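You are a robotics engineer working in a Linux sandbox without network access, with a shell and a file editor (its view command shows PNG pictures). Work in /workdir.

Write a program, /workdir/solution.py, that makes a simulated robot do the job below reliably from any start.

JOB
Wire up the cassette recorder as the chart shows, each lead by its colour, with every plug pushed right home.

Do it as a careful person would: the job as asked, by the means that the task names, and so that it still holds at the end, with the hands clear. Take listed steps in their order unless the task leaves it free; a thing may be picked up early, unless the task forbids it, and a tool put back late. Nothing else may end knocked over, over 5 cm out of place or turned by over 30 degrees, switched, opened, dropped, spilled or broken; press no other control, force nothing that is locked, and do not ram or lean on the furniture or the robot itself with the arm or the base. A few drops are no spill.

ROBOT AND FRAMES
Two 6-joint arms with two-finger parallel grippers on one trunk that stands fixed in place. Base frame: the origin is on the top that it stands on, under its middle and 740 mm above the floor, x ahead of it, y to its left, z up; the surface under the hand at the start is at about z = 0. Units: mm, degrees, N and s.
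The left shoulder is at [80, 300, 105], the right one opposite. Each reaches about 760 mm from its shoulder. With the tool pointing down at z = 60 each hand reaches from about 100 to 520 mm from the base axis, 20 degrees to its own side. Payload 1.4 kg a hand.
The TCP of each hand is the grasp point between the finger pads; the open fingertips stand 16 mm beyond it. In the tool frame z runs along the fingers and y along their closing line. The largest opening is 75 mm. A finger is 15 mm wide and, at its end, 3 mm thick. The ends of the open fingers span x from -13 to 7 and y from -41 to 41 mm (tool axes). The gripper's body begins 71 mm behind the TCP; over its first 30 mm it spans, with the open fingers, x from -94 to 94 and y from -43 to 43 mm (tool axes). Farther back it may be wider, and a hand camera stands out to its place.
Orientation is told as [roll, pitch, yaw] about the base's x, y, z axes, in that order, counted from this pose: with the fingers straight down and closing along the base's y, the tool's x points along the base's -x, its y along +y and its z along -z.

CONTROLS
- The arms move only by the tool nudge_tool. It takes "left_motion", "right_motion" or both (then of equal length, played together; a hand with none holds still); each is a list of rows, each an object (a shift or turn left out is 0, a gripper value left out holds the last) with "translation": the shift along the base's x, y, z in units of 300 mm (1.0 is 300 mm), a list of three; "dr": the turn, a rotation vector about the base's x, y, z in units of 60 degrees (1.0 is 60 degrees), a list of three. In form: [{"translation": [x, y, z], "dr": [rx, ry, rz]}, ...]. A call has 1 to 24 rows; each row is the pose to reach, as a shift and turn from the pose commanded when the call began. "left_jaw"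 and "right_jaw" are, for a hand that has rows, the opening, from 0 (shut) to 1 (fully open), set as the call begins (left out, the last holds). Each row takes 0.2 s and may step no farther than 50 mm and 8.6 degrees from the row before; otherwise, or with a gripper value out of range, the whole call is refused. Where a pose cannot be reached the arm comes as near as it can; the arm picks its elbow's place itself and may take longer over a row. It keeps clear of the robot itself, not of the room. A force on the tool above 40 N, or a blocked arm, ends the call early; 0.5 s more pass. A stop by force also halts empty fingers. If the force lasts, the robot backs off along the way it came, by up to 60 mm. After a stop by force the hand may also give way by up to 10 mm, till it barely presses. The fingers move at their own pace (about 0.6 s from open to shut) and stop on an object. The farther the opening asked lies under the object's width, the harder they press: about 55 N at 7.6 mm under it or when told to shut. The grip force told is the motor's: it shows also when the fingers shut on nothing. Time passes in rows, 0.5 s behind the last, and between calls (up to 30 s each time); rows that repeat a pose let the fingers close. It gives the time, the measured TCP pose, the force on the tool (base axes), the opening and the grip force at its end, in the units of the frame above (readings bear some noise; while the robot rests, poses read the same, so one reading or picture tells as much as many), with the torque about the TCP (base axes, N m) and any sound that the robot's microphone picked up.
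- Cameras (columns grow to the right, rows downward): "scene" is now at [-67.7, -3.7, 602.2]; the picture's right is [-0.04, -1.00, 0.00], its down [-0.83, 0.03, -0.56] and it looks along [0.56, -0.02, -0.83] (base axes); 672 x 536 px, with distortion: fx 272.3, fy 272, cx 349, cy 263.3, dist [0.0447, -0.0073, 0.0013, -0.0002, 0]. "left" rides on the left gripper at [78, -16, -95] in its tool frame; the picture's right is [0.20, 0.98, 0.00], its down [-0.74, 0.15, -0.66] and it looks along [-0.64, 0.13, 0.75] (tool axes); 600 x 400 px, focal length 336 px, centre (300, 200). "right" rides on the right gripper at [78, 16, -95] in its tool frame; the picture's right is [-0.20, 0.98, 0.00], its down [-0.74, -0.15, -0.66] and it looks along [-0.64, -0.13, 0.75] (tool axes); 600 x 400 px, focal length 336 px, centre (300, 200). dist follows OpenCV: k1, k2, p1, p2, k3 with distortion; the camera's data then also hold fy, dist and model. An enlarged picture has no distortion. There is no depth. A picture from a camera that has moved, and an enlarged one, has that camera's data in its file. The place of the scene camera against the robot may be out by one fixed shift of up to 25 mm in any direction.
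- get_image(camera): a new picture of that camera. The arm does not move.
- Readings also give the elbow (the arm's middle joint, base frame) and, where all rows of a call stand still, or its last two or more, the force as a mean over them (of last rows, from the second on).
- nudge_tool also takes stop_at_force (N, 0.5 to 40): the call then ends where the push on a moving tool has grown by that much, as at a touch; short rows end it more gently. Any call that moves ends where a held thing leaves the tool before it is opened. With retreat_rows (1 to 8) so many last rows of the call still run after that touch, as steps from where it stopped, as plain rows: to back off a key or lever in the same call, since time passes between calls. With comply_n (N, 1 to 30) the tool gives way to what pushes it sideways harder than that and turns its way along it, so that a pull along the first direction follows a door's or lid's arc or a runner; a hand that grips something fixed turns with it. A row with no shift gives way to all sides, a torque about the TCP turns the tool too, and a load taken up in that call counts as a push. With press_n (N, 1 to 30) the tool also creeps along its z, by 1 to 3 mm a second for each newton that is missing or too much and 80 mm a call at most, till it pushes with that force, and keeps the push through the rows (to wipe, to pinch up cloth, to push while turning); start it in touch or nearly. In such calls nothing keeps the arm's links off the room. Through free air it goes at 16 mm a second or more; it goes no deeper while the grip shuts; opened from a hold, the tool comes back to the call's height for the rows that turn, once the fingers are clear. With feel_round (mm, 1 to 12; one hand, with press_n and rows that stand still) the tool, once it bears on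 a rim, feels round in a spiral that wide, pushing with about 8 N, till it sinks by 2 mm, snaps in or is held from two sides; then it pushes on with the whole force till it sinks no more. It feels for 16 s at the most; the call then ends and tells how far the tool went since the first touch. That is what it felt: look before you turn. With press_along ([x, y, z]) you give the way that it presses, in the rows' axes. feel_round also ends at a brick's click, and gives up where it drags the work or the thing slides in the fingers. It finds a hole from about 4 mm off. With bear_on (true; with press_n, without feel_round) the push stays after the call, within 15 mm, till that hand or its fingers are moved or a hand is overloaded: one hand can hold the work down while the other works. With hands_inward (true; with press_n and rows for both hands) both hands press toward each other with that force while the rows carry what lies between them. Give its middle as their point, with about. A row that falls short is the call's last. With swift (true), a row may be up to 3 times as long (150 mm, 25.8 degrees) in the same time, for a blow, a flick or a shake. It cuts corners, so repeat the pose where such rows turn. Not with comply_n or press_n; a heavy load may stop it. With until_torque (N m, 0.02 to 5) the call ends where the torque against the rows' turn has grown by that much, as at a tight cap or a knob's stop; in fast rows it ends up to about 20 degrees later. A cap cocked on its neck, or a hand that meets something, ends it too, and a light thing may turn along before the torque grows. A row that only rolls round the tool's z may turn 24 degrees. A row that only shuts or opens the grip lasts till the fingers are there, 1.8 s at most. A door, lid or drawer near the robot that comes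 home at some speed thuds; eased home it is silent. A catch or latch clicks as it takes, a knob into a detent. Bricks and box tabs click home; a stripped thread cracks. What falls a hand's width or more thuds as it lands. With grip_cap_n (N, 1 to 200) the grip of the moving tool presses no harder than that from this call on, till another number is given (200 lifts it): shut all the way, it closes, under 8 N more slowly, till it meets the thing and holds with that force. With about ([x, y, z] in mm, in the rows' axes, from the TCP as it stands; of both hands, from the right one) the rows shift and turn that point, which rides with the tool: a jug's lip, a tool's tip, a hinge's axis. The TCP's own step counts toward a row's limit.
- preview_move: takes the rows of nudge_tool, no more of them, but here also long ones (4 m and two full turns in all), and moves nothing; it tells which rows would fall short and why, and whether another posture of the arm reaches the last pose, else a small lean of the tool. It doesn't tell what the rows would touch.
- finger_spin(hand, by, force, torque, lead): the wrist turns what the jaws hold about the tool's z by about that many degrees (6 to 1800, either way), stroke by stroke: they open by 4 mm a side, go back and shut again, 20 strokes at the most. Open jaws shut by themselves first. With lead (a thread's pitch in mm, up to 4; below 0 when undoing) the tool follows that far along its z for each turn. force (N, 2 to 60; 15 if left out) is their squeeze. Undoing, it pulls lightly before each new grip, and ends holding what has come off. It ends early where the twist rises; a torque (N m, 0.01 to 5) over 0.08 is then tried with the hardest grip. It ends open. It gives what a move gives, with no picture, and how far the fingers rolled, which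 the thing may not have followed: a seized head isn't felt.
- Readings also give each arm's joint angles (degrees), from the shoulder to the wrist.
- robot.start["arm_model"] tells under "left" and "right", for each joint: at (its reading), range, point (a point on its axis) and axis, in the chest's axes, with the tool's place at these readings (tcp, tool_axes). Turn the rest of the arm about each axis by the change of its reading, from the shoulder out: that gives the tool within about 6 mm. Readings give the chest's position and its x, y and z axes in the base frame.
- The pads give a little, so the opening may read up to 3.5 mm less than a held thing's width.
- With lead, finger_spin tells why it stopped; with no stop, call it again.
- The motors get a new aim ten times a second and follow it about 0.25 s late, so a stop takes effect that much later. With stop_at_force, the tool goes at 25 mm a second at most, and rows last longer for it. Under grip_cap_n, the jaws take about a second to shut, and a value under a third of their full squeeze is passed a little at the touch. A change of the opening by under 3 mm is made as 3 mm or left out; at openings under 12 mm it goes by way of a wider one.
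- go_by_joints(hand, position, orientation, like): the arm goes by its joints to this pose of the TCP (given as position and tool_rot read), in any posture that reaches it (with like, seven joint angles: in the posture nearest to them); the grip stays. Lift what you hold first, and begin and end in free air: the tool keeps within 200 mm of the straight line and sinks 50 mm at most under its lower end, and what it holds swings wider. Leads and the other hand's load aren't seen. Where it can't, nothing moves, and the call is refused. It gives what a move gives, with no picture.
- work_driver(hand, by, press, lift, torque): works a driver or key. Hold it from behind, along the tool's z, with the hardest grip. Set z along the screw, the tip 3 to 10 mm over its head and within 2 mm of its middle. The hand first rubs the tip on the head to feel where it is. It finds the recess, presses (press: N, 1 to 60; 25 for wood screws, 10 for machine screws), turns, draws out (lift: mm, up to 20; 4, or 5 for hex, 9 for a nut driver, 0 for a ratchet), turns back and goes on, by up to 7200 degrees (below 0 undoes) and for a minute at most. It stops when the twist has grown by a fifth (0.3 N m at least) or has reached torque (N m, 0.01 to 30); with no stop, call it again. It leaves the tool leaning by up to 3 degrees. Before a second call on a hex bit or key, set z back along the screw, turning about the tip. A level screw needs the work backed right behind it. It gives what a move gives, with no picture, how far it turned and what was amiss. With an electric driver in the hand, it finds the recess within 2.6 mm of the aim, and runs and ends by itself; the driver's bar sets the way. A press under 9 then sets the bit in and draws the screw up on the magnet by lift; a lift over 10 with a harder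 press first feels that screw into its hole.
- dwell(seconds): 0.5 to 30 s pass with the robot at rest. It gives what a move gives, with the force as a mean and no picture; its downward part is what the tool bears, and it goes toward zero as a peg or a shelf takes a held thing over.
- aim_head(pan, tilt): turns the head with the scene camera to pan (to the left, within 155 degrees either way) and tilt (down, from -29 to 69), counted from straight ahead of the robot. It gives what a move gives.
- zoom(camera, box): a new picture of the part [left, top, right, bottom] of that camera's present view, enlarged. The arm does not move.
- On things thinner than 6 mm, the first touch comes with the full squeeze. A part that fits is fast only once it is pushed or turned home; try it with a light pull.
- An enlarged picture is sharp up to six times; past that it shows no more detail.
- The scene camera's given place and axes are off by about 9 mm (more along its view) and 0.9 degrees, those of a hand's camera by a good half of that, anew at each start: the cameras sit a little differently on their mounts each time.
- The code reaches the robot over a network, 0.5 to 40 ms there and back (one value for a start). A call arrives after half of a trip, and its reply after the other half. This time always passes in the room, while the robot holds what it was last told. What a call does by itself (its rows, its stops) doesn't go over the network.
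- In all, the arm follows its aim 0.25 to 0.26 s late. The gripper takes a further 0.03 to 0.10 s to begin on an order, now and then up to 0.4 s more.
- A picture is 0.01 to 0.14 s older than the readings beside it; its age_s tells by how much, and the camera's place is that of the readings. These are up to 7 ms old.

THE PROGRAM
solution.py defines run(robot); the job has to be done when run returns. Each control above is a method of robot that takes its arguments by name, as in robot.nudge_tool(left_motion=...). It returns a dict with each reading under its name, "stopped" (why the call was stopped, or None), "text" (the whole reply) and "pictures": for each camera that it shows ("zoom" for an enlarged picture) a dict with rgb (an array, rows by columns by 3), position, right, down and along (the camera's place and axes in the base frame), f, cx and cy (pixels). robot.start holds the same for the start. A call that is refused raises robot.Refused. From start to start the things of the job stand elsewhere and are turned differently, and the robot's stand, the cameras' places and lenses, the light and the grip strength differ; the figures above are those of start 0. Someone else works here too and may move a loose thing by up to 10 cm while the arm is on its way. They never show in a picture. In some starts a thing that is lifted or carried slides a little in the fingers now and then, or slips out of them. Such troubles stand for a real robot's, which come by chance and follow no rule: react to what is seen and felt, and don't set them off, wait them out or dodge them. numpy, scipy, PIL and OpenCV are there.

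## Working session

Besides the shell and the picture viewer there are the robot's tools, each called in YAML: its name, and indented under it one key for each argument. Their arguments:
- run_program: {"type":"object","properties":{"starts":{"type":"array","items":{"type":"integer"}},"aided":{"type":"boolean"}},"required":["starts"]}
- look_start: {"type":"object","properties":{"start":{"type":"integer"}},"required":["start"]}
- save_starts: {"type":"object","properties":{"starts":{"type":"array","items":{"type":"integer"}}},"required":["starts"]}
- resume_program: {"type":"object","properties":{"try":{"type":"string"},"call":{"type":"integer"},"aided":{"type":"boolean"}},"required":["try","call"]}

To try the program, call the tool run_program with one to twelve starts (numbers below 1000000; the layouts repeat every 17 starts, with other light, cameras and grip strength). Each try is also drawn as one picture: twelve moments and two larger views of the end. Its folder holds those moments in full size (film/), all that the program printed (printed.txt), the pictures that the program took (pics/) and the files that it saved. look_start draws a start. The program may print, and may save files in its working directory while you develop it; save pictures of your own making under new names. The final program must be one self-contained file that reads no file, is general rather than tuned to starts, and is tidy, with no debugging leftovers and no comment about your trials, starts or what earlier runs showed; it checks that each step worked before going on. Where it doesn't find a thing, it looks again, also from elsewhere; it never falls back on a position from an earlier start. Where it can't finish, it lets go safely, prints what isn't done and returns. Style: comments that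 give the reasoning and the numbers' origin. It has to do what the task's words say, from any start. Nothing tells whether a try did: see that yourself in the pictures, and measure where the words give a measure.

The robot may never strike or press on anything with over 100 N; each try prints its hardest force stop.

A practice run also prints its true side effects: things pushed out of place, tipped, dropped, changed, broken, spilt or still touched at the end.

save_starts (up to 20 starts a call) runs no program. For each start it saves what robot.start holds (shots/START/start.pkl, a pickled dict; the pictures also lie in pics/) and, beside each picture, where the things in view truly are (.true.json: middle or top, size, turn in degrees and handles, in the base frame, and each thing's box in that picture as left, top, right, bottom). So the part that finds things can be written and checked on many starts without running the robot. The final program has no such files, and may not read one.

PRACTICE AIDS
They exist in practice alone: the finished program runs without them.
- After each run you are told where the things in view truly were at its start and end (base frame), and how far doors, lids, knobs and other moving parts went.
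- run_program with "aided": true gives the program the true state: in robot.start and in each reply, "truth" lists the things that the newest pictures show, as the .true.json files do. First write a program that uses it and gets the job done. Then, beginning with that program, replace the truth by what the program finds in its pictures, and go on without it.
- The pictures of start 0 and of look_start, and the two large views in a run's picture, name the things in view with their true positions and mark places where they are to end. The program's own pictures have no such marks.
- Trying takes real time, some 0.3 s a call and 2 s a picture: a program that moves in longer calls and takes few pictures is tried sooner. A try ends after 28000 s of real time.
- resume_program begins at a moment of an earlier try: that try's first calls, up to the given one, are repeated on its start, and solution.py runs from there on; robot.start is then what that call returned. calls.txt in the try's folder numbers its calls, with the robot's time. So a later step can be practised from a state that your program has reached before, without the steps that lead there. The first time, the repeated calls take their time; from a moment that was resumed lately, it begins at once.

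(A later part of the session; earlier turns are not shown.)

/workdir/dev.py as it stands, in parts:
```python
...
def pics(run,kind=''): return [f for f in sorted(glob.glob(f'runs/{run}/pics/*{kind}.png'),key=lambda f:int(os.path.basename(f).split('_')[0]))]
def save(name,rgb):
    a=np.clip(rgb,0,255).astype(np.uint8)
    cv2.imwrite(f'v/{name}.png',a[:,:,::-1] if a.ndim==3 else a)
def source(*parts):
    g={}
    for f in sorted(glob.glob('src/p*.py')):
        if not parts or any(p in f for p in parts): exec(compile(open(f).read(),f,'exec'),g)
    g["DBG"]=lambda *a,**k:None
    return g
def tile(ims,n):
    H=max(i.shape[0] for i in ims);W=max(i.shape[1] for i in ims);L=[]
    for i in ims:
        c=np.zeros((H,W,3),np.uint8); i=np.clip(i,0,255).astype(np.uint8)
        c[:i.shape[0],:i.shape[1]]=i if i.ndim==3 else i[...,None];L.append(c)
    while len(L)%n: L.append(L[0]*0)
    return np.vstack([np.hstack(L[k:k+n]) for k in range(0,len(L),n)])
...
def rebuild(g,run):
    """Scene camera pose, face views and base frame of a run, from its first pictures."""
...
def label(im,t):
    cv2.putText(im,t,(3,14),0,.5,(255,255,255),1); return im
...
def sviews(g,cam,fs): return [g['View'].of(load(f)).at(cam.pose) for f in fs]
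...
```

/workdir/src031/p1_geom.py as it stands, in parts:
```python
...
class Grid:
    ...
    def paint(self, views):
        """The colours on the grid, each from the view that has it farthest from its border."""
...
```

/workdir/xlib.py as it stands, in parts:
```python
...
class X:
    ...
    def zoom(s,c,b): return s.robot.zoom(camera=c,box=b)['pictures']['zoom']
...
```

run_program:
  starts: [1020,1021,1022,1023,1024,1025,1026,1027,1028,1029,1030,1031]

```text
start 1020: the program ran to its end; ended at 758 s after 582 calls; force stops 0; side effects: none; picture: runs/031_start1020/film.png
truly, at the start (base frame, mm): white lead middle [229.0, 98.0, 3.0]; white plug middle [316.0, 151.0, 6.0], turned -76.0 degrees; white plug middle [331.0, 93.0, 6.0], turned -76.0 degrees; red lead middle [215.0, -8.0, 3.0]; red plug middle [310.0, 31.0, 6.0], turned -85.0 degrees; red plug middle [315.0, -28.0, 6.0], turned -85.0 degrees; blue lead middle [177.0, 239.0, 3.0]; blue plug middle [276.0, 262.0, 6.0], turned -94.0 degrees; blue plug middle [272.0, 202.0, 6.0], turned -94.0 degrees; green lead middle [245.0, -361.0, 3.0]; green plug middle [324.0, -298.0, 6.0], turned -69.0 degrees; green plug middle [346.0, -353.0, 6.0], turned -69.0 degrees; yellow lead middle [227.0, -121.0, 3.0]; yellow plug middle [318.0, -75.0, 6.0], turned -81.0 degrees; yellow plug middle [328.0, -134.0, 6.0], turned -81.0 degrees; black lead middle [196.0, -199.0, 3.0]
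truly, at the end (base frame, mm): white lead middle [304.0, 97.0, 20.0]; white plug middle [393.0, 174.0, 38.0], turned -90.0 degrees; white plug middle [393.0, 19.0, 38.0], turned -90.0 degrees; red lead middle [303.0, 51.0, 21.0]; red plug middle [393.0, 126.0, 38.0], turned -90.0 degrees; red plug middle [393.0, -25.0, 38.0], turned -90.0 degrees; blue lead middle [308.0, 157.0, 25.0]; blue plug middle [393.0, 250.0, 38.0], turned -90.0 degrees; blue plug middle [393.0, 63.0, 38.0], turned -90.0 degrees; green lead middle [310.0, -255.0, 26.0]; green plug middle [393.0, -157.0, 38.0], turned -90.0 degrees; green plug middle [393.0, -354.0, 38.0], turned -90.0 degrees; yellow lead middle [304.0, -150.0, 20.0]; yellow plug middle [393.0, -69.0, 38.0], turned -90.0 degrees; yellow plug middle [393.0, -215.0, 38.0], turned -90.0 degrees; black lead middle [305.0, -197.0, 22.0]
All six leads are plugged in and home.

start 1021: the program ran to its end; ended at 971 s after 788 calls; force stops 0; side effects: none; picture: runs/031_start1021/film.png
truly, at the start (base frame, mm): white lead middle [225.0, 105.0, 3.0]; white plug middle [314.0, 155.0, 6.0], turned -78.0 degrees; white plug middle [326.0, 97.0, 6.0], turned -78.0 degrees; red lead middle [226.0, 17.0, 3.0]; red plug middle [327.0, 31.0, 6.0], turned -100.0 degrees; red plug middle [317.0, -28.0, 6.0], turned -100.0 degrees; blue lead middle [237.0, 246.0, 3.0]; blue plug middle [330.0, 287.0, 6.0], turned -83.0 degrees; blue plug middle [337.0, 227.0, 6.0], turned -83.0 degrees; green lead middle [163.0, -349.0, 3.0]; green plug middle [243.0, -285.0, 6.0], turned -69.0 degrees; green plug middle [265.0, -341.0, 6.0], turned -69.0 degrees; yellow lead middle [191.0, -115.0, 3.0]; yellow plug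 middle [286.0, -78.0, 6.0], turned -86.0 degrees; yellow plug middle [290.0, -138.0, 6.0], turned -86.0 degrees; black lead middle [249.0, -262.0, 3.0]
truly, at the end (base frame, mm): white lead middle [304.0, 97.0, 20.0]; white plug middle [393.0, 174.0, 38.0], turned -90.0 degrees; white plug middle [393.0, 19.0, 38.0], turned -90.0 degrees; red lead middle [303.0, 50.0, 21.0]; red plug middle [393.0, 126.0, 38.0], turned -90.0 degrees; red plug middle [393.0, -25.0, 38.0], turned -90.0 degrees; blue lead middle [308.0, 157.0, 25.0]; blue plug middle [393.0, 250.0, 38.0], turned -90.0 degrees; blue plug middle [393.0, 63.0, 38.0], turned -90.0 degrees; green lead middle [311.0, -255.0, 23.0]; green plug middle [393.0, -157.0, 38.0], turned -90.0 degrees; green plug middle [393.0, -354.0, 38.0], turned -90.0 degrees; yellow lead middle [302.0, -142.0, 22.0]; yellow plug middle [393.0, -69.0, 38.0], turned -90.0 degrees; yellow plug middle [393.0, -215.0, 38.0], turned -90.0 degrees; black lead middle [306.0, -197.0, 20.0]
All six leads are plugged in and home.

start 1022: the program ran to its end; ended at 709 s after 557 calls; force stops 0; side effects: none; picture: runs/031_start1022/film.png
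truly, at the start (base frame, mm): white lead middle [216.0, 208.0, 3.0]; white plug middle [305.0, 258.0, 6.0], turned -78.0 degrees; white plug middle [317.0, 199.0, 6.0], turned -78.0 degrees; red lead middle [222.0, 76.0, 3.0]; red plug middle [310.0, 129.0, 6.0], turned -76.0 degrees; red plug middle [324.0, 71.0, 6.0], turned -76.0 degrees; blue lead middle [212.0, 315.0, 3.0]; blue plug middle [293.0, 376.0, 6.0], turned -70.0 degrees; blue plug middle [313.0, 319.0, 6.0], turned -70.0 degrees; green lead middle [252.0, -248.0, 3.0]; green plug middle [338.0, -193.0, 6.0], turned -75.0 degrees; green plug middle [354.0, -251.0, 6.0], turned -75.0 degrees; yellow lead middle [221.0, -14.0, 3.0]; yellow plug middle [317.0, 22.0, 6.0], turned -87.0 degrees; yellow plug middle [321.0, -38.0, 6.0], turned -87.0 degrees; black lead middle [149.0, -58.0, 4.0]
truly, at the end (base frame, mm): white lead middle [304.0, 196.0, 20.0]; white plug middle [393.0, 274.0, 38.0], turned -90.0 degrees; white plug middle [393.0, 119.0, 38.0], turned -90.0 degrees; red lead middle [303.0, 151.0, 21.0]; red plug middle [393.0, 226.0, 38.0], turned -90.0 degrees; red plug middle [393.0, 75.0, 38.0], turned -90.0 degrees; blue lead middle [308.0, 257.0, 25.0]; blue plug middle [393.0, 350.0, 38.0], turned -90.0 degrees; blue plug middle [393.0, 163.0, 38.0], turned -90.0 degrees; green lead middle [310.0, -156.0, 25.0]; green plug middle [393.0, -57.0, 38.0], turned -90.0 degrees; green plug middle [393.0, -254.0, 38.0], turned -90.0 degrees; yellow lead middle [303.0, -40.0, 19.0]; yellow plug middle [393.0, 31.0, 38.0], turned -90.0 degrees; yellow plug middle [393.0, -115.0, 38.0], turned -91.0 degrees; black lead middle [306.0, -96.0, 21.0]
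All six leads are plugged in and home.

start 1023: the program ran to its end; ended at 717 s after 561 calls; force stops 0; side effects: none; picture: runs/031_start1023/film.png
truly, at the start (base frame, mm): white lead middle [168.0, 211.0, 3.0]; white plug middle [269.0, 224.0, 6.0], turned -100.0 degrees; white plug middle [259.0, 165.0, 6.0], turned -100.0 degrees; red lead middle [210.0, 83.0, 3.0]; red plug middle [305.0, 120.0, 6.0], turned -86.0 degrees; red plug middle [309.0, 61.0, 6.0], turned -86.0 degrees; blue lead middle [187.0, 322.0, 3.0]; blue plug middle [283.0, 355.0, 6.0], turned -88.0 degrees; blue plug middle [285.0, 295.0, 6.0], turned -88.0 degrees; green lead middle [196.0, -233.0, 3.0]; green plug middle [297.0, -219.0, 6.0], turned -99.0 degrees; green plug middle [288.0, -278.0, 6.0], turned -99.0 degrees; yellow lead middle [215.0, -3.0, 3.0]; yellow plug middle [315.0, 20.0, 6.0], turned -94.0 degrees; yellow plug middle [310.0, -40.0, 6.0], turned -94.0 degrees; black lead middle [235.0, -121.0, 3.0]
truly, at the end (base frame, mm): white lead middle [304.0, 196.0, 20.0]; white plug middle [393.0, 274.0, 38.0], turned -90.0 degrees; white plug middle [393.0, 119.0, 38.0], turned -91.0 degrees; red lead middle [303.0, 151.0, 22.0]; red plug middle [393.0, 226.0, 38.0], turned -90.0 degrees; red plug middle [393.0, 75.0, 38.0], turned -91.0 degrees; blue lead middle [308.0, 257.0, 25.0]; blue plug middle [393.0, 350.0, 38.0], turned -90.0 degrees; blue plug middle [393.0, 163.0, 38.0], turned -91.0 degrees; green lead middle [310.0, -156.0, 26.0]; green plug middle [393.0, -57.0, 38.0], turned -90.0 degrees; green plug middle [393.0, -254.0, 38.0], turned -90.0 degrees; yellow lead middle [303.0, -42.0, 20.0]; yellow plug middle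 [393.0, 31.0, 38.0], turned -90.0 degrees; yellow plug middle [393.0, -115.0, 38.0], turned -90.0 degrees; black lead middle [306.0, -97.0, 20.0]
All six leads are plugged in and home.

start 1024: the program ran to its end; ended at 848 s after 723 calls; force stops 0; side effects: none; picture: runs/031_start1024/film.png
truly, at the start (base frame, mm): white lead middle [169.0, 125.0, 3.0]; white plug middle [270.0, 140.0, 6.0], turned -99.0 degrees; white plug middle [261.0, 81.0, 6.0], turned -99.0 degrees; red lead middle [159.0, 29.0, 3.0]; red plug middle [261.0, 40.0, 6.0], turned -101.0 degrees; red plug middle [249.0, -19.0, 6.0], turned -101.0 degrees; blue lead middle [183.0, 243.0, 3.0]; blue plug middle [285.0, 243.0, 6.0], turned -108.0 degrees; blue plug middle [267.0, 185.0, 6.0], turned -108.0 degrees; green lead middle [206.0, -335.0, 3.0]; green plug middle [303.0, -305.0, 6.0], turned -90.0 degrees; green plug middle [303.0, -365.0, 6.0], turned -90.0 degrees; yellow lead middle [151.0, -121.0, 3.0]; yellow plug middle [239.0, -69.0, 6.0], turned -77.0 degrees; yellow plug middle [253.0, -127.0, 6.0], turned -77.0 degrees; black lead middle [208.0, -194.0, 3.0]
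truly, at the end (base frame, mm): white lead middle [254.0, 97.0, 20.0]; white plug middle [343.0, 174.0, 38.0], turned -90.0 degrees; white plug middle [343.0, 19.0, 38.0], turned -90.0 degrees; red lead middle [253.0, 52.0, 21.0]; red plug middle [343.0, 126.0, 38.0], turned -90.0 degrees; red plug middle [343.0, -25.0, 38.0], turned -90.0 degrees; blue lead middle [258.0, 156.0, 25.0]; blue plug middle [343.0, 250.0, 38.0], turned -90.0 degrees; blue plug middle [343.0, 63.0, 38.0], turned -90.0 degrees; green lead middle [260.0, -255.0, 25.0]; green plug middle [343.0, -157.0, 38.0], turned -90.0 degrees; green plug middle [343.0, -354.0, 38.0], turned -90.0 degrees; yellow lead middle [253.0, -142.0, 20.0]; yellow plug middle [343.0, -69.0, 38.0], turned -90.0 degrees; yellow plug middle [343.0, -215.0, 38.0], turned -90.0 degrees; black lead middle [256.0, -197.0, 20.0]
All six leads are plugged in and home.

start 1025: the program ran to its end; ended at 758 s after 581 calls; force stops 0; side effects: none; picture: runs/031_start1025/film.png
truly, at the start (base frame, mm): white lead middle [166.0, 111.0, 4.0]; white plug middle [270.0, 127.0, 6.0], turned -99.0 degrees; white plug middle [250.0, 49.0, 7.0], turned -109.0 degrees; red lead middle [233.0, 46.0, 3.0]; red plug middle [333.0, 64.0, 6.0], turned -102.0 degrees; red plug middle [327.0, 4.0, 6.0], turned -96.0 degrees; blue lead middle [228.0, 268.0, 3.0]; blue plug middle [325.0, 298.0, 6.0], turned -90.0 degrees; blue plug middle [325.0, 238.0, 6.0], turned -90.0 degrees; green lead middle [241.0, -330.0, 3.0]; green plug middle [339.0, -302.0, 6.0], turned -92.0 degrees; green plug middle [338.0, -362.0, 6.0], turned -92.0 degrees; yellow lead middle [220.0, -69.0, 3.0]; yellow plug middle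 [319.0, -44.0, 6.0], turned -93.0 degrees; yellow plug middle [316.0, -104.0, 6.0], turned -93.0 degrees; black lead middle [203.0, -226.0, 3.0]
truly, at the end (base frame, mm): white lead middle [304.0, 97.0, 22.0]; white plug middle [393.0, 174.0, 38.0], turned -90.0 degrees; white plug middle [393.0, 19.0, 38.0], turned -90.0 degrees; red lead middle [304.0, 51.0, 20.0]; red plug middle [393.0, 126.0, 38.0], turned -90.0 degrees; red plug middle [393.0, -25.0, 38.0], turned -90.0 degrees; blue lead middle [308.0, 157.0, 25.0]; blue plug middle [393.0, 250.0, 38.0], turned -90.0 degrees; blue plug middle [393.0, 63.0, 38.0], turned -90.0 degrees; green lead middle [310.0, -256.0, 25.0]; green plug middle [393.0, -157.0, 38.0], turned -89.0 degrees; green plug middle [393.0, -354.0, 38.0], turned -90.0 degrees; yellow lead middle [303.0, -142.0, 20.0]; yellow plug middle [393.0, -69.0, 38.0], turned -90.0 degrees; yellow plug middle [393.0, -215.0, 38.0], turned -90.0 degrees; black lead middle [306.0, -197.0, 20.0]
All six leads are plugged in and home.

start 1026: the program ran to its end; ended at 1076 s after 807 calls; force stops 1, the hardest at 40 N; side effects: none; picture: runs/031_start1026/film.png
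truly, at the start (base frame, mm): white lead middle [144.0, 61.0, 3.0]; white plug middle [245.0, 73.0, 6.0], turned -100.0 degrees; white plug middle [234.0, 14.0, 7.0], turned -100.0 degrees; red lead middle [245.0, 18.0, 3.0]; red plug middle [337.0, 62.0, 6.0], turned -82.0 degrees; red plug middle [346.0, 3.0, 6.0], turned -82.0 degrees; blue lead middle [174.0, 228.0, 3.0]; blue plug middle [273.0, 252.0, 6.0], turned -94.0 degrees; blue plug middle [269.0, 192.0, 6.0], turned -94.0 degrees; green lead middle [236.0, -370.0, 3.0]; green plug middle [332.0, -334.0, 6.0], turned -87.0 degrees; green plug middle [335.0, -394.0, 6.0], turned -87.0 degrees; yellow lead middle [226.0, -96.0, 3.0]; yellow plug middle [324.0, -65.0, 6.0], turned -90.0 degrees; yellow plug middle [324.0, -125.0, 6.0], turned -90.0 degrees; black lead middle [182.0, -194.0, 3.0]
truly, at the end (base frame, mm): white lead middle [307.0, 100.0, 19.0]; white plug middle [393.0, 174.0, 38.0], turned -90.0 degrees; white plug middle [393.0, 19.0, 38.0], turned -90.0 degrees; red lead middle [304.0, 53.0, 20.0]; red plug middle [393.0, 126.0, 38.0], turned -90.0 degrees; red plug middle [393.0, -25.0, 38.0], turned -90.0 degrees; blue lead middle [308.0, 157.0, 25.0]; blue plug middle [393.0, 250.0, 38.0], turned -90.0 degrees; blue plug middle [393.0, 63.0, 38.0], turned -90.0 degrees; green lead middle [310.0, -256.0, 25.0]; green plug middle [393.0, -157.0, 38.0], turned -90.0 degrees; green plug middle [393.0, -354.0, 38.0], turned -90.0 degrees; yellow lead middle [303.0, -142.0, 20.0]; yellow plug middle [393.0, -69.0, 38.0], turned -90.0 degrees; yellow plug middle [393.0, -215.0, 38.0], turned -91.0 degrees; black lead middle [306.0, -196.0, 20.0]
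All six leads are plugged in and home.

start 1027: the program ran to its end; ended at 776 s after 604 calls; force stops 0; side effects: none; picture: runs/031_start1027/film.png
truly, at the start (base frame, mm): white lead middle [169.0, -51.0, 3.0]; white plug middle [266.0, -20.0, 6.0], turned -89.0 degrees; white plug middle [267.0, -80.0, 6.0], turned -89.0 degrees; red lead middle [254.0, -106.0, 4.0]; red plug middle [350.0, -78.0, 6.0], turned -88.0 degrees; red plug middle [352.0, -138.0, 6.0], turned -88.0 degrees; blue lead middle [238.0, 106.0, 3.0]; blue plug middle [297.0, 189.0, 6.0], turned -52.0 degrees; blue plug middle [333.0, 142.0, 6.0], turned -52.0 degrees; green lead middle [254.0, -365.0, 3.0]; green plug middle [350.0, -401.0, 6.0], turned -128.0 degrees; green plug middle [313.0, -448.0, 6.0], turned -128.0 degrees; yellow lead middle [186.0, -185.0, 3.0]; yellow plug middle [283.0, -151.0, 6.0], turned -88.0 degrees; yellow plug middle [285.0, -211.0, 6.0], turned -88.0 degrees; black lead middle [262.0, -261.0, 3.0]
truly, at the end (base frame, mm): white lead middle [307.0, -14.0, 21.0]; white plug middle [393.0, 74.0, 38.0], turned -90.0 degrees; white plug middle [393.0, -81.0, 38.0], turned -90.0 degrees; red lead middle [309.0, -39.0, 22.0]; red plug middle [393.0, 26.0, 38.0], turned -91.0 degrees; red plug middle [393.0, -125.0, 38.0], turned -90.0 degrees; blue lead middle [308.0, 56.0, 27.0]; blue plug middle [393.0, 150.0, 38.0], turned -90.0 degrees; blue plug middle [393.0, -37.0, 38.0], turned -90.0 degrees; green lead middle [310.0, -356.0, 25.0]; green plug middle [393.0, -257.0, 38.0], turned -90.0 degrees; green plug middle [393.0, -454.0, 38.0], turned -90.0 degrees; yellow lead middle [303.0, -241.0, 20.0]; yellow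 plug middle [393.0, -169.0, 38.0], turned -90.0 degrees; yellow plug middle [393.0, -315.0, 38.0], turned -90.0 degrees; black lead middle [306.0, -297.0, 20.0]
All six leads are plugged in and home.

start 1028: the program ran to its end; ended at 1126 s after 908 calls; force stops 1, the hardest at 50 N; side effects: none; picture: runs/031_start1028/film.png
truly, at the start (base frame, mm): white lead middle [167.0, 111.0, 5.0]; white plug middle [270.0, 120.0, 7.0], turned -99.0 degrees; white plug middle [254.0, 62.0, 7.0], turned -101.0 degrees; red lead middle [245.0, 67.0, 3.0]; red plug middle [345.0, 90.0, 6.0], turned -95.0 degrees; red plug middle [340.0, 30.0, 6.0], turned -95.0 degrees; blue lead middle [176.0, 169.0, 3.0]; blue plug middle [258.0, 230.0, 6.0], turned -71.0 degrees; blue plug middle [278.0, 173.0, 6.0], turned -71.0 degrees; green lead middle [180.0, -233.0, 4.0]; green plug middle [281.0, -234.0, 7.0], turned -106.0 degrees; green plug middle [265.0, -292.0, 6.0], turned -108.0 degrees; yellow lead middle [248.0, -46.0, 3.0]; yellow plug middle [344.0, -13.0, 6.0], turned -88.0 degrees; yellow plug middle [346.0, -73.0, 6.0], turned -88.0 degrees; black lead middle [198.0, -167.0, 4.0]
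truly, at the end (base frame, mm): white lead middle [309.0, 137.0, 18.0]; white plug middle [393.0, 224.0, 38.0], turned -90.0 degrees; white plug middle [393.0, 69.0, 38.0], turned -90.0 degrees; red lead middle [304.0, 99.0, 21.0]; red plug middle [393.0, 176.0, 38.0], turned -91.0 degrees; red plug middle [393.0, 25.0, 38.0], turned -90.0 degrees; blue lead middle [310.0, 208.0, 20.0]; blue plug middle [393.0, 300.0, 38.0], turned -90.0 degrees; blue plug middle [393.0, 113.0, 38.0], turned -91.0 degrees; green lead middle [311.0, -204.0, 22.0]; green plug middle [393.0, -107.0, 38.0], turned -90.0 degrees; green plug middle [393.0, -304.0, 38.0], turned -90.0 degrees; yellow lead middle [303.0, -93.0, 20.0]; yellow plug middle [393.0, -19.0, 38.0], turned -90.0 degrees; yellow plug middle [393.0, -165.0, 38.0], turned -90.0 degrees; black lead middle [306.0, -147.0, 21.0]
All six leads are plugged in and home.

start 1029: the program ran to its end; ended at 807 s after 633 calls; force stops 0; side effects: none; picture: runs/031_start1029/film.png
truly, at the start (base frame, mm): white lead middle [225.0, 121.0, 3.0]; white plug middle [303.0, 186.0, 6.0], turned -67.0 degrees; white plug middle [326.0, 131.0, 6.0], turned -67.0 degrees; red lead middle [241.0, 33.0, 3.0]; red plug middle [336.0, 71.0, 6.0], turned -86.0 degrees; red plug middle [341.0, 11.0, 6.0], turned -86.0 degrees; blue lead middle [245.0, 328.0, 3.0]; blue plug middle [344.0, 352.0, 6.0], turned -94.0 degrees; blue plug middle [340.0, 292.0, 6.0], turned -94.0 degrees; green lead middle [194.0, -288.0, 3.0]; green plug middle [285.0, -241.0, 6.0], turned -80.0 degrees; green plug middle [295.0, -301.0, 6.0], turned -80.0 degrees; yellow lead middle [201.0, -78.0, 5.0]; yellow plug middle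 [292.0, -29.0, 6.0], turned -78.0 degrees; yellow plug middle [300.0, -86.0, 6.0], turned -79.0 degrees; black lead middle [217.0, -148.0, 4.0]
truly, at the end (base frame, mm): white lead middle [304.0, 147.0, 20.0]; white plug middle [393.0, 224.0, 38.0], turned -90.0 degrees; white plug middle [393.0, 69.0, 38.0], turned -91.0 degrees; red lead middle [303.0, 101.0, 21.0]; red plug middle [393.0, 176.0, 38.0], turned -90.0 degrees; red plug middle [393.0, 25.0, 38.0], turned -90.0 degrees; blue lead middle [308.0, 206.0, 25.0]; blue plug middle [393.0, 300.0, 38.0], turned -90.0 degrees; blue plug middle [393.0, 113.0, 38.0], turned -90.0 degrees; green lead middle [310.0, -206.0, 26.0]; green plug middle [393.0, -107.0, 38.0], turned -90.0 degrees; green plug middle [393.0, -304.0, 38.0], turned -90.0 degrees; yellow lead middle [307.0, -82.0, 20.0]; yellow plug middle [393.0, -19.0, 38.0], turned -90.0 degrees; yellow plug middle [393.0, -165.0, 38.0], turned -90.0 degrees; black lead middle [305.0, -146.0, 21.0]
All six leads are plugged in and home.

start 1030: the program ran to its end; ended at 803 s after 617 calls; force stops 0; side effects: none; picture: runs/031_start1030/film.png
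truly, at the start (base frame, mm): white lead middle [168.0, 26.0, 4.0]; white plug middle [259.0, 72.0, 6.0], turned -81.0 degrees; white plug middle [268.0, 12.0, 7.0], turned -81.0 degrees; red lead middle [249.0, 26.0, 3.0]; red plug middle [348.0, 52.0, 6.0], turned -93.0 degrees; red plug middle [345.0, -8.0, 6.0], turned -93.0 degrees; blue lead middle [231.0, 240.0, 3.0]; blue plug middle [328.0, 272.0, 6.0], turned -89.0 degrees; blue plug middle [329.0, 212.0, 6.0], turned -89.0 degrees; green lead middle [175.0, -373.0, 3.0]; green plug middle [258.0, -313.0, 6.0], turned -71.0 degrees; green plug middle [277.0, -370.0, 6.0], turned -71.0 degrees; yellow lead middle [195.0, -104.0, 3.0]; yellow plug middle [286.0, -59.0, 6.0], turned -81.0 degrees; yellow plug middle [296.0, -118.0, 6.0], turned -81.0 degrees; black lead middle [258.0, -214.0, 3.0]
truly, at the end (base frame, mm): white lead middle [304.0, 96.0, 21.0]; white plug middle [393.0, 174.0, 38.0], turned -90.0 degrees; white plug middle [393.0, 19.0, 38.0], turned -90.0 degrees; red lead middle [304.0, 50.0, 20.0]; red plug middle [393.0, 126.0, 38.0], turned -90.0 degrees; red plug middle [393.0, -25.0, 38.0], turned -90.0 degrees; blue lead middle [308.0, 157.0, 24.0]; blue plug middle [393.0, 250.0, 38.0], turned -90.0 degrees; blue plug middle [393.0, 63.0, 38.0], turned -90.0 degrees; green lead middle [310.0, -256.0, 24.0]; green plug middle [393.0, -157.0, 38.0], turned -90.0 degrees; green plug middle [393.0, -354.0, 38.0], turned -90.0 degrees; yellow lead middle [302.0, -143.0, 21.0]; yellow plug middle [393.0, -69.0, 38.0], turned -91.0 degrees; yellow plug middle [393.0, -215.0, 38.0], turned -90.0 degrees; black lead middle [306.0, -196.0, 20.0]
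All six leads are plugged in and home.

start 1031: the program ran to its end; ended at 919 s after 727 calls; force stops 0; side effects: none; picture: runs/031_start1031/film.png
truly, at the start (base frame, mm): white lead middle [173.0, 12.0, 3.0]; white plug middle [273.0, 34.0, 6.0], turned -95.0 degrees; white plug middle [268.0, -26.0, 6.0], turned -95.0 degrees; red lead middle [254.0, -89.0, 3.0]; red plug middle [344.0, -40.0, 6.0], turned -79.0 degrees; red plug middle [356.0, -99.0, 6.0], turned -79.0 degrees; blue lead middle [223.0, 155.0, 3.0]; blue plug middle [325.0, 159.0, 6.0], turned -105.0 degrees; blue plug middle [309.0, 101.0, 6.0], turned -105.0 degrees; green lead middle [150.0, -435.0, 3.0]; green plug middle [236.0, -381.0, 6.0], turned -75.0 degrees; green plug middle [251.0, -439.0, 6.0], turned -75.0 degrees; yellow lead middle [206.0, -227.0, 3.0]; yellow plug middle [302.0, -190.0, 6.0], turned -86.0 degrees; yellow plug middle [306.0, -250.0, 6.0], turned -86.0 degrees; black lead middle [166.0, -345.0, 3.0]
truly, at the end (base frame, mm): white lead middle [304.0, -4.0, 21.0]; white plug middle [393.0, 74.0, 38.0], turned -90.0 degrees; white plug middle [393.0, -81.0, 38.0], turned -90.0 degrees; red lead middle [303.0, -50.0, 20.0]; red plug middle [393.0, 26.0, 38.0], turned -90.0 degrees; red plug middle [393.0, -125.0, 38.0], turned -90.0 degrees; blue lead middle [308.0, 57.0, 24.0]; blue plug middle [393.0, 150.0, 38.0], turned -90.0 degrees; blue plug middle [393.0, -37.0, 38.0], turned -91.0 degrees; green lead middle [310.0, -356.0, 25.0]; green plug middle [393.0, -257.0, 38.0], turned -90.0 degrees; green plug middle [393.0, -454.0, 38.0], turned -90.0 degrees; yellow lead middle [303.0, -242.0, 20.0]; yellow plug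 middle [393.0, -169.0, 38.0], turned -90.0 degrees; yellow plug middle [393.0, -315.0, 38.0], turned -90.0 degrees; black lead middle [305.0, -296.0, 22.0]
All six leads are plugged in and home.
```

```bash
cd /workdir; for r in 1026 1028; do echo == $r; grep -n -i "stop\|force" runs/031_start$r/calls.txt | head; done; ls runs/031_start1028 runs/031_start1028/film; sed -n 100,104p runs/031_start1028/calls.txt
```

```text
== 1026
== 1028
runs/031_start1028:
calls.txt
film
film.png
pics
printed.txt
solution.py

runs/031_start1028/film:
00_0s.png
01_35s.png
02_90s.png
03_130s.png
04_181s.png
05_256s.png
06_394s.png
07_546s.png
08_674s.png
09_789s.png
10_974s.png
11_1126s.png
100 129.8 s get_image
101 134.1 s nudge_tool
102 134.1 s get_image
103 136.1 s nudge_tool
104 137.4 s nudge_tool
```

View /workdir/runs/031_start1028/film.png

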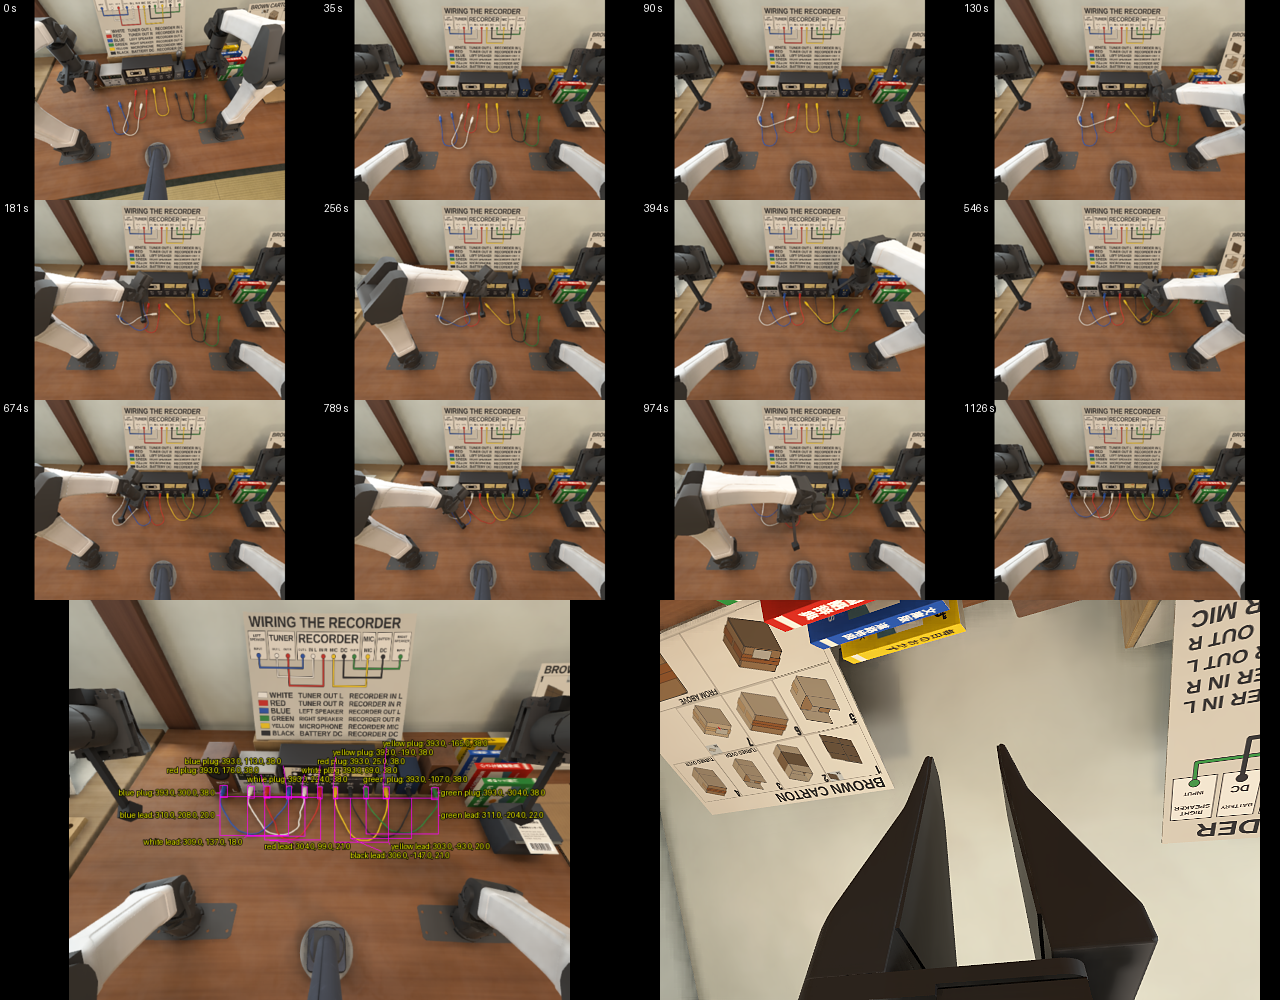

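```bash
cd /workdir && cat > endchk.py <<'E'
from dev import *
import sys
g=source(); View,X=g['View'],g['X']
COL=['blue','white','red','blue','white','red','yellow','black','green','yellow','black','green']
T=[]
for r in sorted(glob.glob(f'runs/{sys.argv[1]}*')):
    r=os.path.basename(r); cam,_,_=rebuild(g,r)
    vs=sviews(g,cam,pics(r,'zoom')[-4:])
    gaps=[g['fit_seated'](vs,c,k) for k,c in enumerate(COL)]
    print(r,' '.join('None' if x is None else f'{x:4.1f}' for x in gaps))
    G=g['Grid']([25,0,38],-g['Y'],-X,(330,85),.4)
    im=G.paint(vs)[0]; im=255*(im/255)**.6
    T.append(label(np.ascontiguousarray(im.astype(np.uint8)),r))
save('a',tile(T,2))
E
python3 endchk.py 031
```

```text
031_start1020 -0.3 -0.1 -0.1 -0.6 -0.1 -0.5  0.1  0.4 -0.6 -0.0 -0.4 -0.7
031_start1021 -0.3 -0.0 -0.0 -0.0 -0.1 -0.6 -0.0  0.3 -0.4 -0.2 -0.3 -0.5
031_start1022 -0.2  0.0 -0.5 -0.5  0.0 -0.4 -0.2  0.2 -0.6  0.3  0.2 -0.6
031_start1023 -0.3  0.1 -0.1 -0.5  0.1 -0.2 -0.1 -0.4 -0.6 -0.1  0.2 -0.7
031_start1024 -0.4 -0.1 -0.5 -0.4 -0.1 -0.5  0.1 -0.6 -0.7 -0.0  0.2 -0.7
031_start1025 -0.3 -0.0 -0.6 -0.7  0.0 -0.5  0.0 -0.7 -0.9 -0.1 -0.6 -0.7
031_start1026 -0.5  0.1 -0.4 -0.4  0.2 -0.4  0.1  0.4 -0.7  0.1 -0.1 -0.4
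031_start1027 -0.3 -0.1 -0.6 -0.7 -0.1 -0.6 -0.1 -0.2 -0.7 -0.1 -0.4 -0.6
031_start1028 -0.1  0.0  0.1 -0.1  0.2 -0.5 -0.0  0.3 -0.7  0.1 -0.5 -0.6
031_start1029 -0.7 -0.0 -0.4 -0.6  0.5 -0.5 -0.2  0.4 -0.8  0.1  0.5 -0.5
031_start1030 -0.6 -0.0 -0.4 -0.5 -0.2 -0.4  0.6  0.2 -0.5 -0.2 -0.3 -0.5
031_start1031 -0.2  0.2 -0.3 -0.6 -0.1 -0.2  0.0 -0.2  0.2  0.2  0.0 -0.4
```

View /workdir/v/a.png

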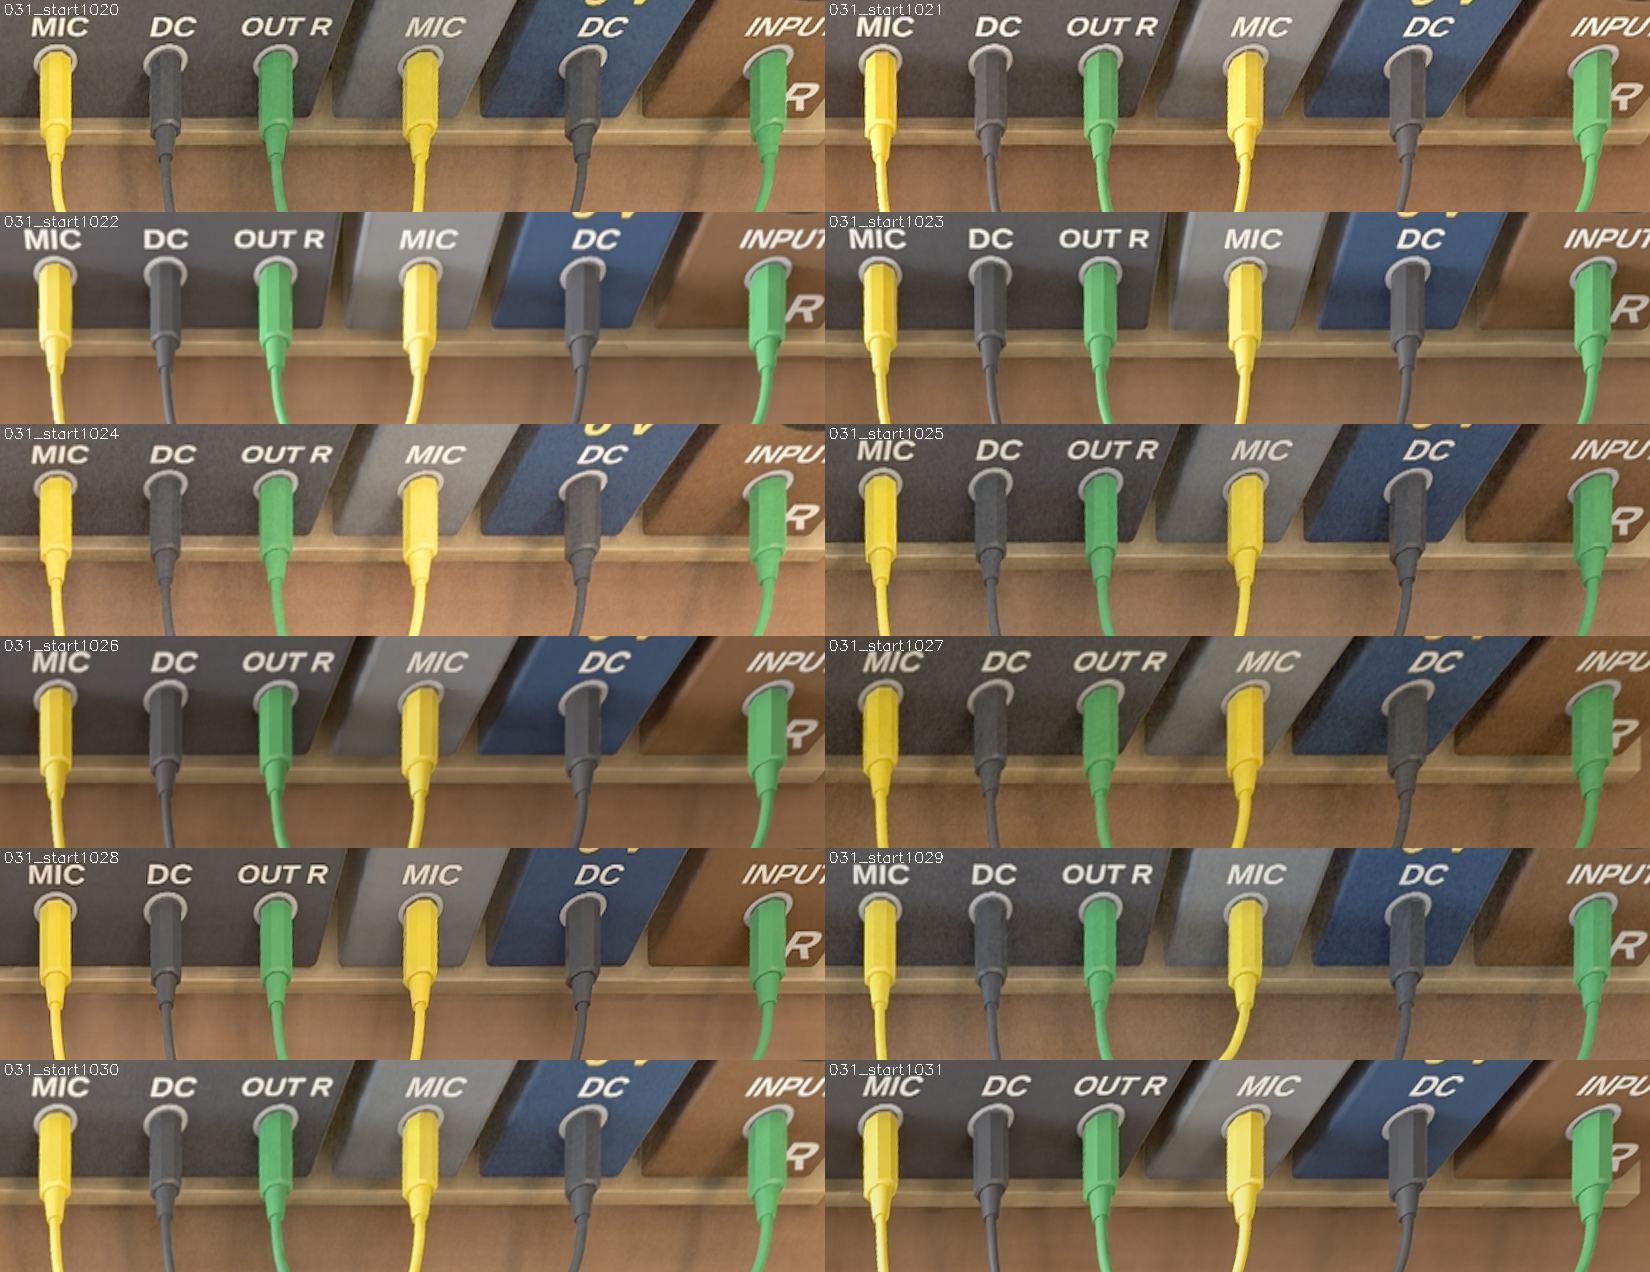

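```bash
cd /workdir && cat > cl.py <<'E'
import sys,re
for r in sys.argv[1:]:
    L=[l.split() for l in open(f'runs/{r}/calls.txt')]
    s=''.join({'nudge_tool':'n','preview_move':'p','zoom':'z','get_image':'i','aim_head':'a'}[l[3]] for l in L)
    print('==',r); last=0
    for m in re.finditer('zzzz',s):
        seg=s[last:m.start()]
        if seg: print(last+1,L[last][1],re.sub('p{3,}',lambda k:f'[{len(k.group())}p]',seg))
        last=m.end()
E
python3 cl.py 031_start1026 031_start1028
```

```text
== 031_start1026
1 0.1 znpnznpnai
15 10.5 zzzpnninpnpnninpn
36 35.1 pnnininnnpnnninzinininininnnininnpnnpn
78 96.3 [3p]nnininnnpnnninzinininnzinininnzininininnninininininnpnnpn
142 187.7 pnnininnnnpnnpn
161 218.8 pnnininnninnnininnpnnpn
188 256.4 [8p]nnininnnpnnnnnnpnnpn
220 293.6 pnnininnnpnnninzininininnnininnpnnpn
260 345.2 pnnininnnpnnninzinininininnnininnpnnpn
302 401.6 pnnininnnpnnninzinininnnininnpnnpn
340 451.3 pnnininnnpnnninzinininnzinininnzinininininnzinininininnzinininnzinininininnnppnnnnpnnpn
431 594.6 pnnininnnpnnninzinininnnininnpnnpn
469 645.0 [3p]nnininnnpnnninzininininnnininnpnnpn
511 696.0 pnnininnnpnnninzinininnnininnpnnpn
549 742.7 pnnininnnnpnnpn
568 766.3 pnnininnnnpnnpn
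587 792.9 pnnininnnpnnninzinininnninininnpnnpn
627 843.8 [5p]nnininnnpnnnnnnpnnpn
656 879.3 [7p]nnininnnpnnnnnnpnnpn
687 916.5 pnnininnnpnnninzinininininnnininnpnnpn
729 971.0 ppnnininnnpnnninzininininnnininnpnnpn
770 1025.1 pnnininnnpnnninzinininnnininnpnnpn
== 031_start1028
1 0.1 znpnznpnai
15 10.5 zzzpnninpnpnninpn
36 34.8 pnnininnnpnnninzinininnnininnpnnpn
74 90.1 pnnininnnpnnninzinininininininnnininnpnnpn
120 153.7 pnnininnnpnnninzininininnninininnpnnpn
162 212.0 pnnininnnpnnninzinininnnininnpnnpn
200 264.8 [8p]nnininnnpnnnnnnpnnpn
232 302.4 pnnininnnpnnninzinininnnininnpnnpn
270 354.8 [9p]nnininnnpnnnnnnpnnpn
303 390.3 [8p]nnininnnpnnnnnnpnnpn
335 425.7 ppnnininnnpnnnpnnninzinininnnininnpnnpn
378 485.5 pnnininnnpnnninzinininnnininnpnnpn
416 534.7 pnnininnnpnnnpnnninzinininininnnininnpnnpn
462 595.1 pnnininnnpnnninzininininnnininnpnnpn
502 646.8 [7p]nnininnnpnnnnnnpnnpn
533 683.7 [5p]nnininnnpnnnnnnpnnpn
562 719.6 pnnininnnpnnninzininininnnininnpnnpn
602 773.5 pnnininnnpnnninzinininininnnininnpnnpn
644 825.7 [14p]nnininnnpnnnnnnpnnpn
682 861.8 pnnininnnpnnninznn[4p]nnnnpnnpn
717 905.7 pnnininnninnnininnpnnpn
744 939.4 [9p]nnininnnpnnnnnn[4p]nnn[4p]nnn[4p]nnpn
794 983.9 pnnininnnpnnninzininininnninininininnpnnpn
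840 1042.2 [7p]nnininnnpnnnnnnpnnpn
871 1076.5 pnnininnnpnnninzinininnnininnpnnpn
```

```bash
cd /workdir && sed -n 753,790p runs/031_start1028/calls.txt | tr '\n' ';'; cat > solution.py <<'E'
def run(robot):
    print(robot.start["text"][:1500])
    robot.get_image(camera="left")
    robot.zoom(camera="scene", box=[130, 120, 480, 400])
E
```

```text
753 942.4 s nudge_tool;754 945.4 s nudge_tool;755 945.4 s get_image;756 949.1 s nudge_tool;757 949.2 s get_image;758 952.4 s nudge_tool;759 955.2 s nudge_tool;760 957.0 s nudge_tool;761 957.0 s preview_move;762 958.8 s nudge_tool;763 960.1 s nudge_tool;764 962.5 s nudge_tool;765 965.2 s nudge_tool;766 968.0 s nudge_tool;767 969.8 s nudge_tool;768 969.8 s preview_move;769 969.9 s preview_move;770 969.9 s preview_move;771 970.0 s preview_move;772 971.3 s nudge_tool;773 972.4 s nudge_tool;774 974.0 s nudge_tool;775 974.0 s preview_move;776 974.1 s preview_move;777 974.1 s preview_move;778 974.2 s preview_move;779 975.3 s nudge_tool;780 976.1 s nudge_tool;781 977.6 s nudge_tool;782 977.7 s preview_move;783 977.7 s preview_move;784 977.8 s preview_move;785 977.8 s preview_move;786 979.0 s nudge_tool;787 979.7 s nudge_tool;788 979.7 s preview_move;789 981.9 s nudge_tool;790 981.9 s zoom;
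```

resume_program:
  try: "031_start1028"
  call: 773

```text
start 1028: the program ran to its end; ended at 973 s after 2 calls; force stops 1, the hardest at 50 N; side effects: none; picture: runs/032_start1028/film.png
truly, at the start (base frame, mm): white lead middle [167.0, 111.0, 5.0]; white plug middle [270.0, 120.0, 7.0], turned -99.0 degrees; white plug middle [254.0, 62.0, 7.0], turned -101.0 degrees; red lead middle [245.0, 67.0, 3.0]; red plug middle [345.0, 90.0, 6.0], turned -95.0 degrees; red plug middle [340.0, 30.0, 6.0], turned -95.0 degrees; blue lead middle [176.0, 169.0, 3.0]; blue plug middle [258.0, 230.0, 6.0], turned -71.0 degrees; blue plug middle [278.0, 173.0, 6.0], turned -71.0 degrees; green lead middle [180.0, -233.0, 4.0]; green plug middle [281.0, -234.0, 7.0], turned -106.0 degrees; green plug middle [265.0, -292.0, 6.0], turned -108.0 degrees; yellow lead middle [248.0, -46.0, 3.0]; yellow plug middle [344.0, -13.0, 6.0], turned -88.0 degrees; yellow plug middle [346.0, -73.0, 6.0], turned -88.0 degrees; black lead middle [198.0, -167.0, 4.0]
truly, at the end (base frame, mm): white lead middle [266.0, 178.0, 12.0]; white plug middle [393.0, 224.0, 38.0], turned -90.0 degrees; white plug middle [280.0, 75.0, 7.0], turned -110.0 degrees; red lead middle [270.0, 58.0, 15.0]; red plug middle [328.0, 105.0, 7.0], turned -110.0 degrees; red plug middle [393.0, 25.0, 38.0], turned -90.0 degrees; blue lead middle [309.0, 207.0, 22.0]; blue plug middle [393.0, 300.0, 38.0], turned -90.0 degrees; blue plug middle [393.0, 113.0, 38.0], turned -91.0 degrees; green lead middle [311.0, -204.0, 22.0]; green plug middle [393.0, -107.0, 38.0], turned -90.0 degrees; green plug middle [393.0, -304.0, 38.0], turned -90.0 degrees; yellow lead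 middle [303.0, -93.0, 20.0]; yellow plug middle [393.0, -19.0, 38.0], turned -90.0 degrees; yellow plug middle [393.0, -165.0, 38.0], turned -90.0 degrees; black lead middle [306.0, -147.0, 21.0]
time_s: 972.4
left_position: [186.2, 94.1, 113.7]
left_tool_rot: [23.1, -25.5, 1.9]
left_ft_force: [-0.8, 0.7, 0.1]
left_torque: [0.02, -0.02, 0.01]
left_gripper_width: 24.8
left_grasp_force: 0.0
left_joint angles: [69.4, 8.9, 0.0, 100.4, 87.2, 120.1, 81.1]
left_elbow: [81.1, 243.0, 366.0]
left hand out of reach, approached as far as the arm can: row 3 (row 3: joint 4 at its end (1 is at the shoulder); short by 19.0 mm and 0.0 degrees)
right_position: [292.8, -349.2, 278.1]
right_tool_rot: [0.1, -55.1, -9.9]
right_ft_force: [-0.5, 0.4, 0.2]
right_torque: [-0.01, 0.02, -0.01]
right_gripper_width: 24.5
right_grasp_force: 0.2
right_joint angles: [-13.9, -38.3, 0.0, 108.5, 54.9, 86.6, -2.3]
right_elbow: [-80.0, -265.9, 312.0]
left joints allow a turn about the tool's z of: [210.0, -20.0]
chest position: [0.1, -0.0, 104.9]
chest axes: [[1.0, 0.0, 0.0], [0.0, 1.0, 0.0], [0.0, 0.0, 1.0]]
head pan, tilt: [0.0, 51.9]
stops so far: 1, the hardest at 50 N
```

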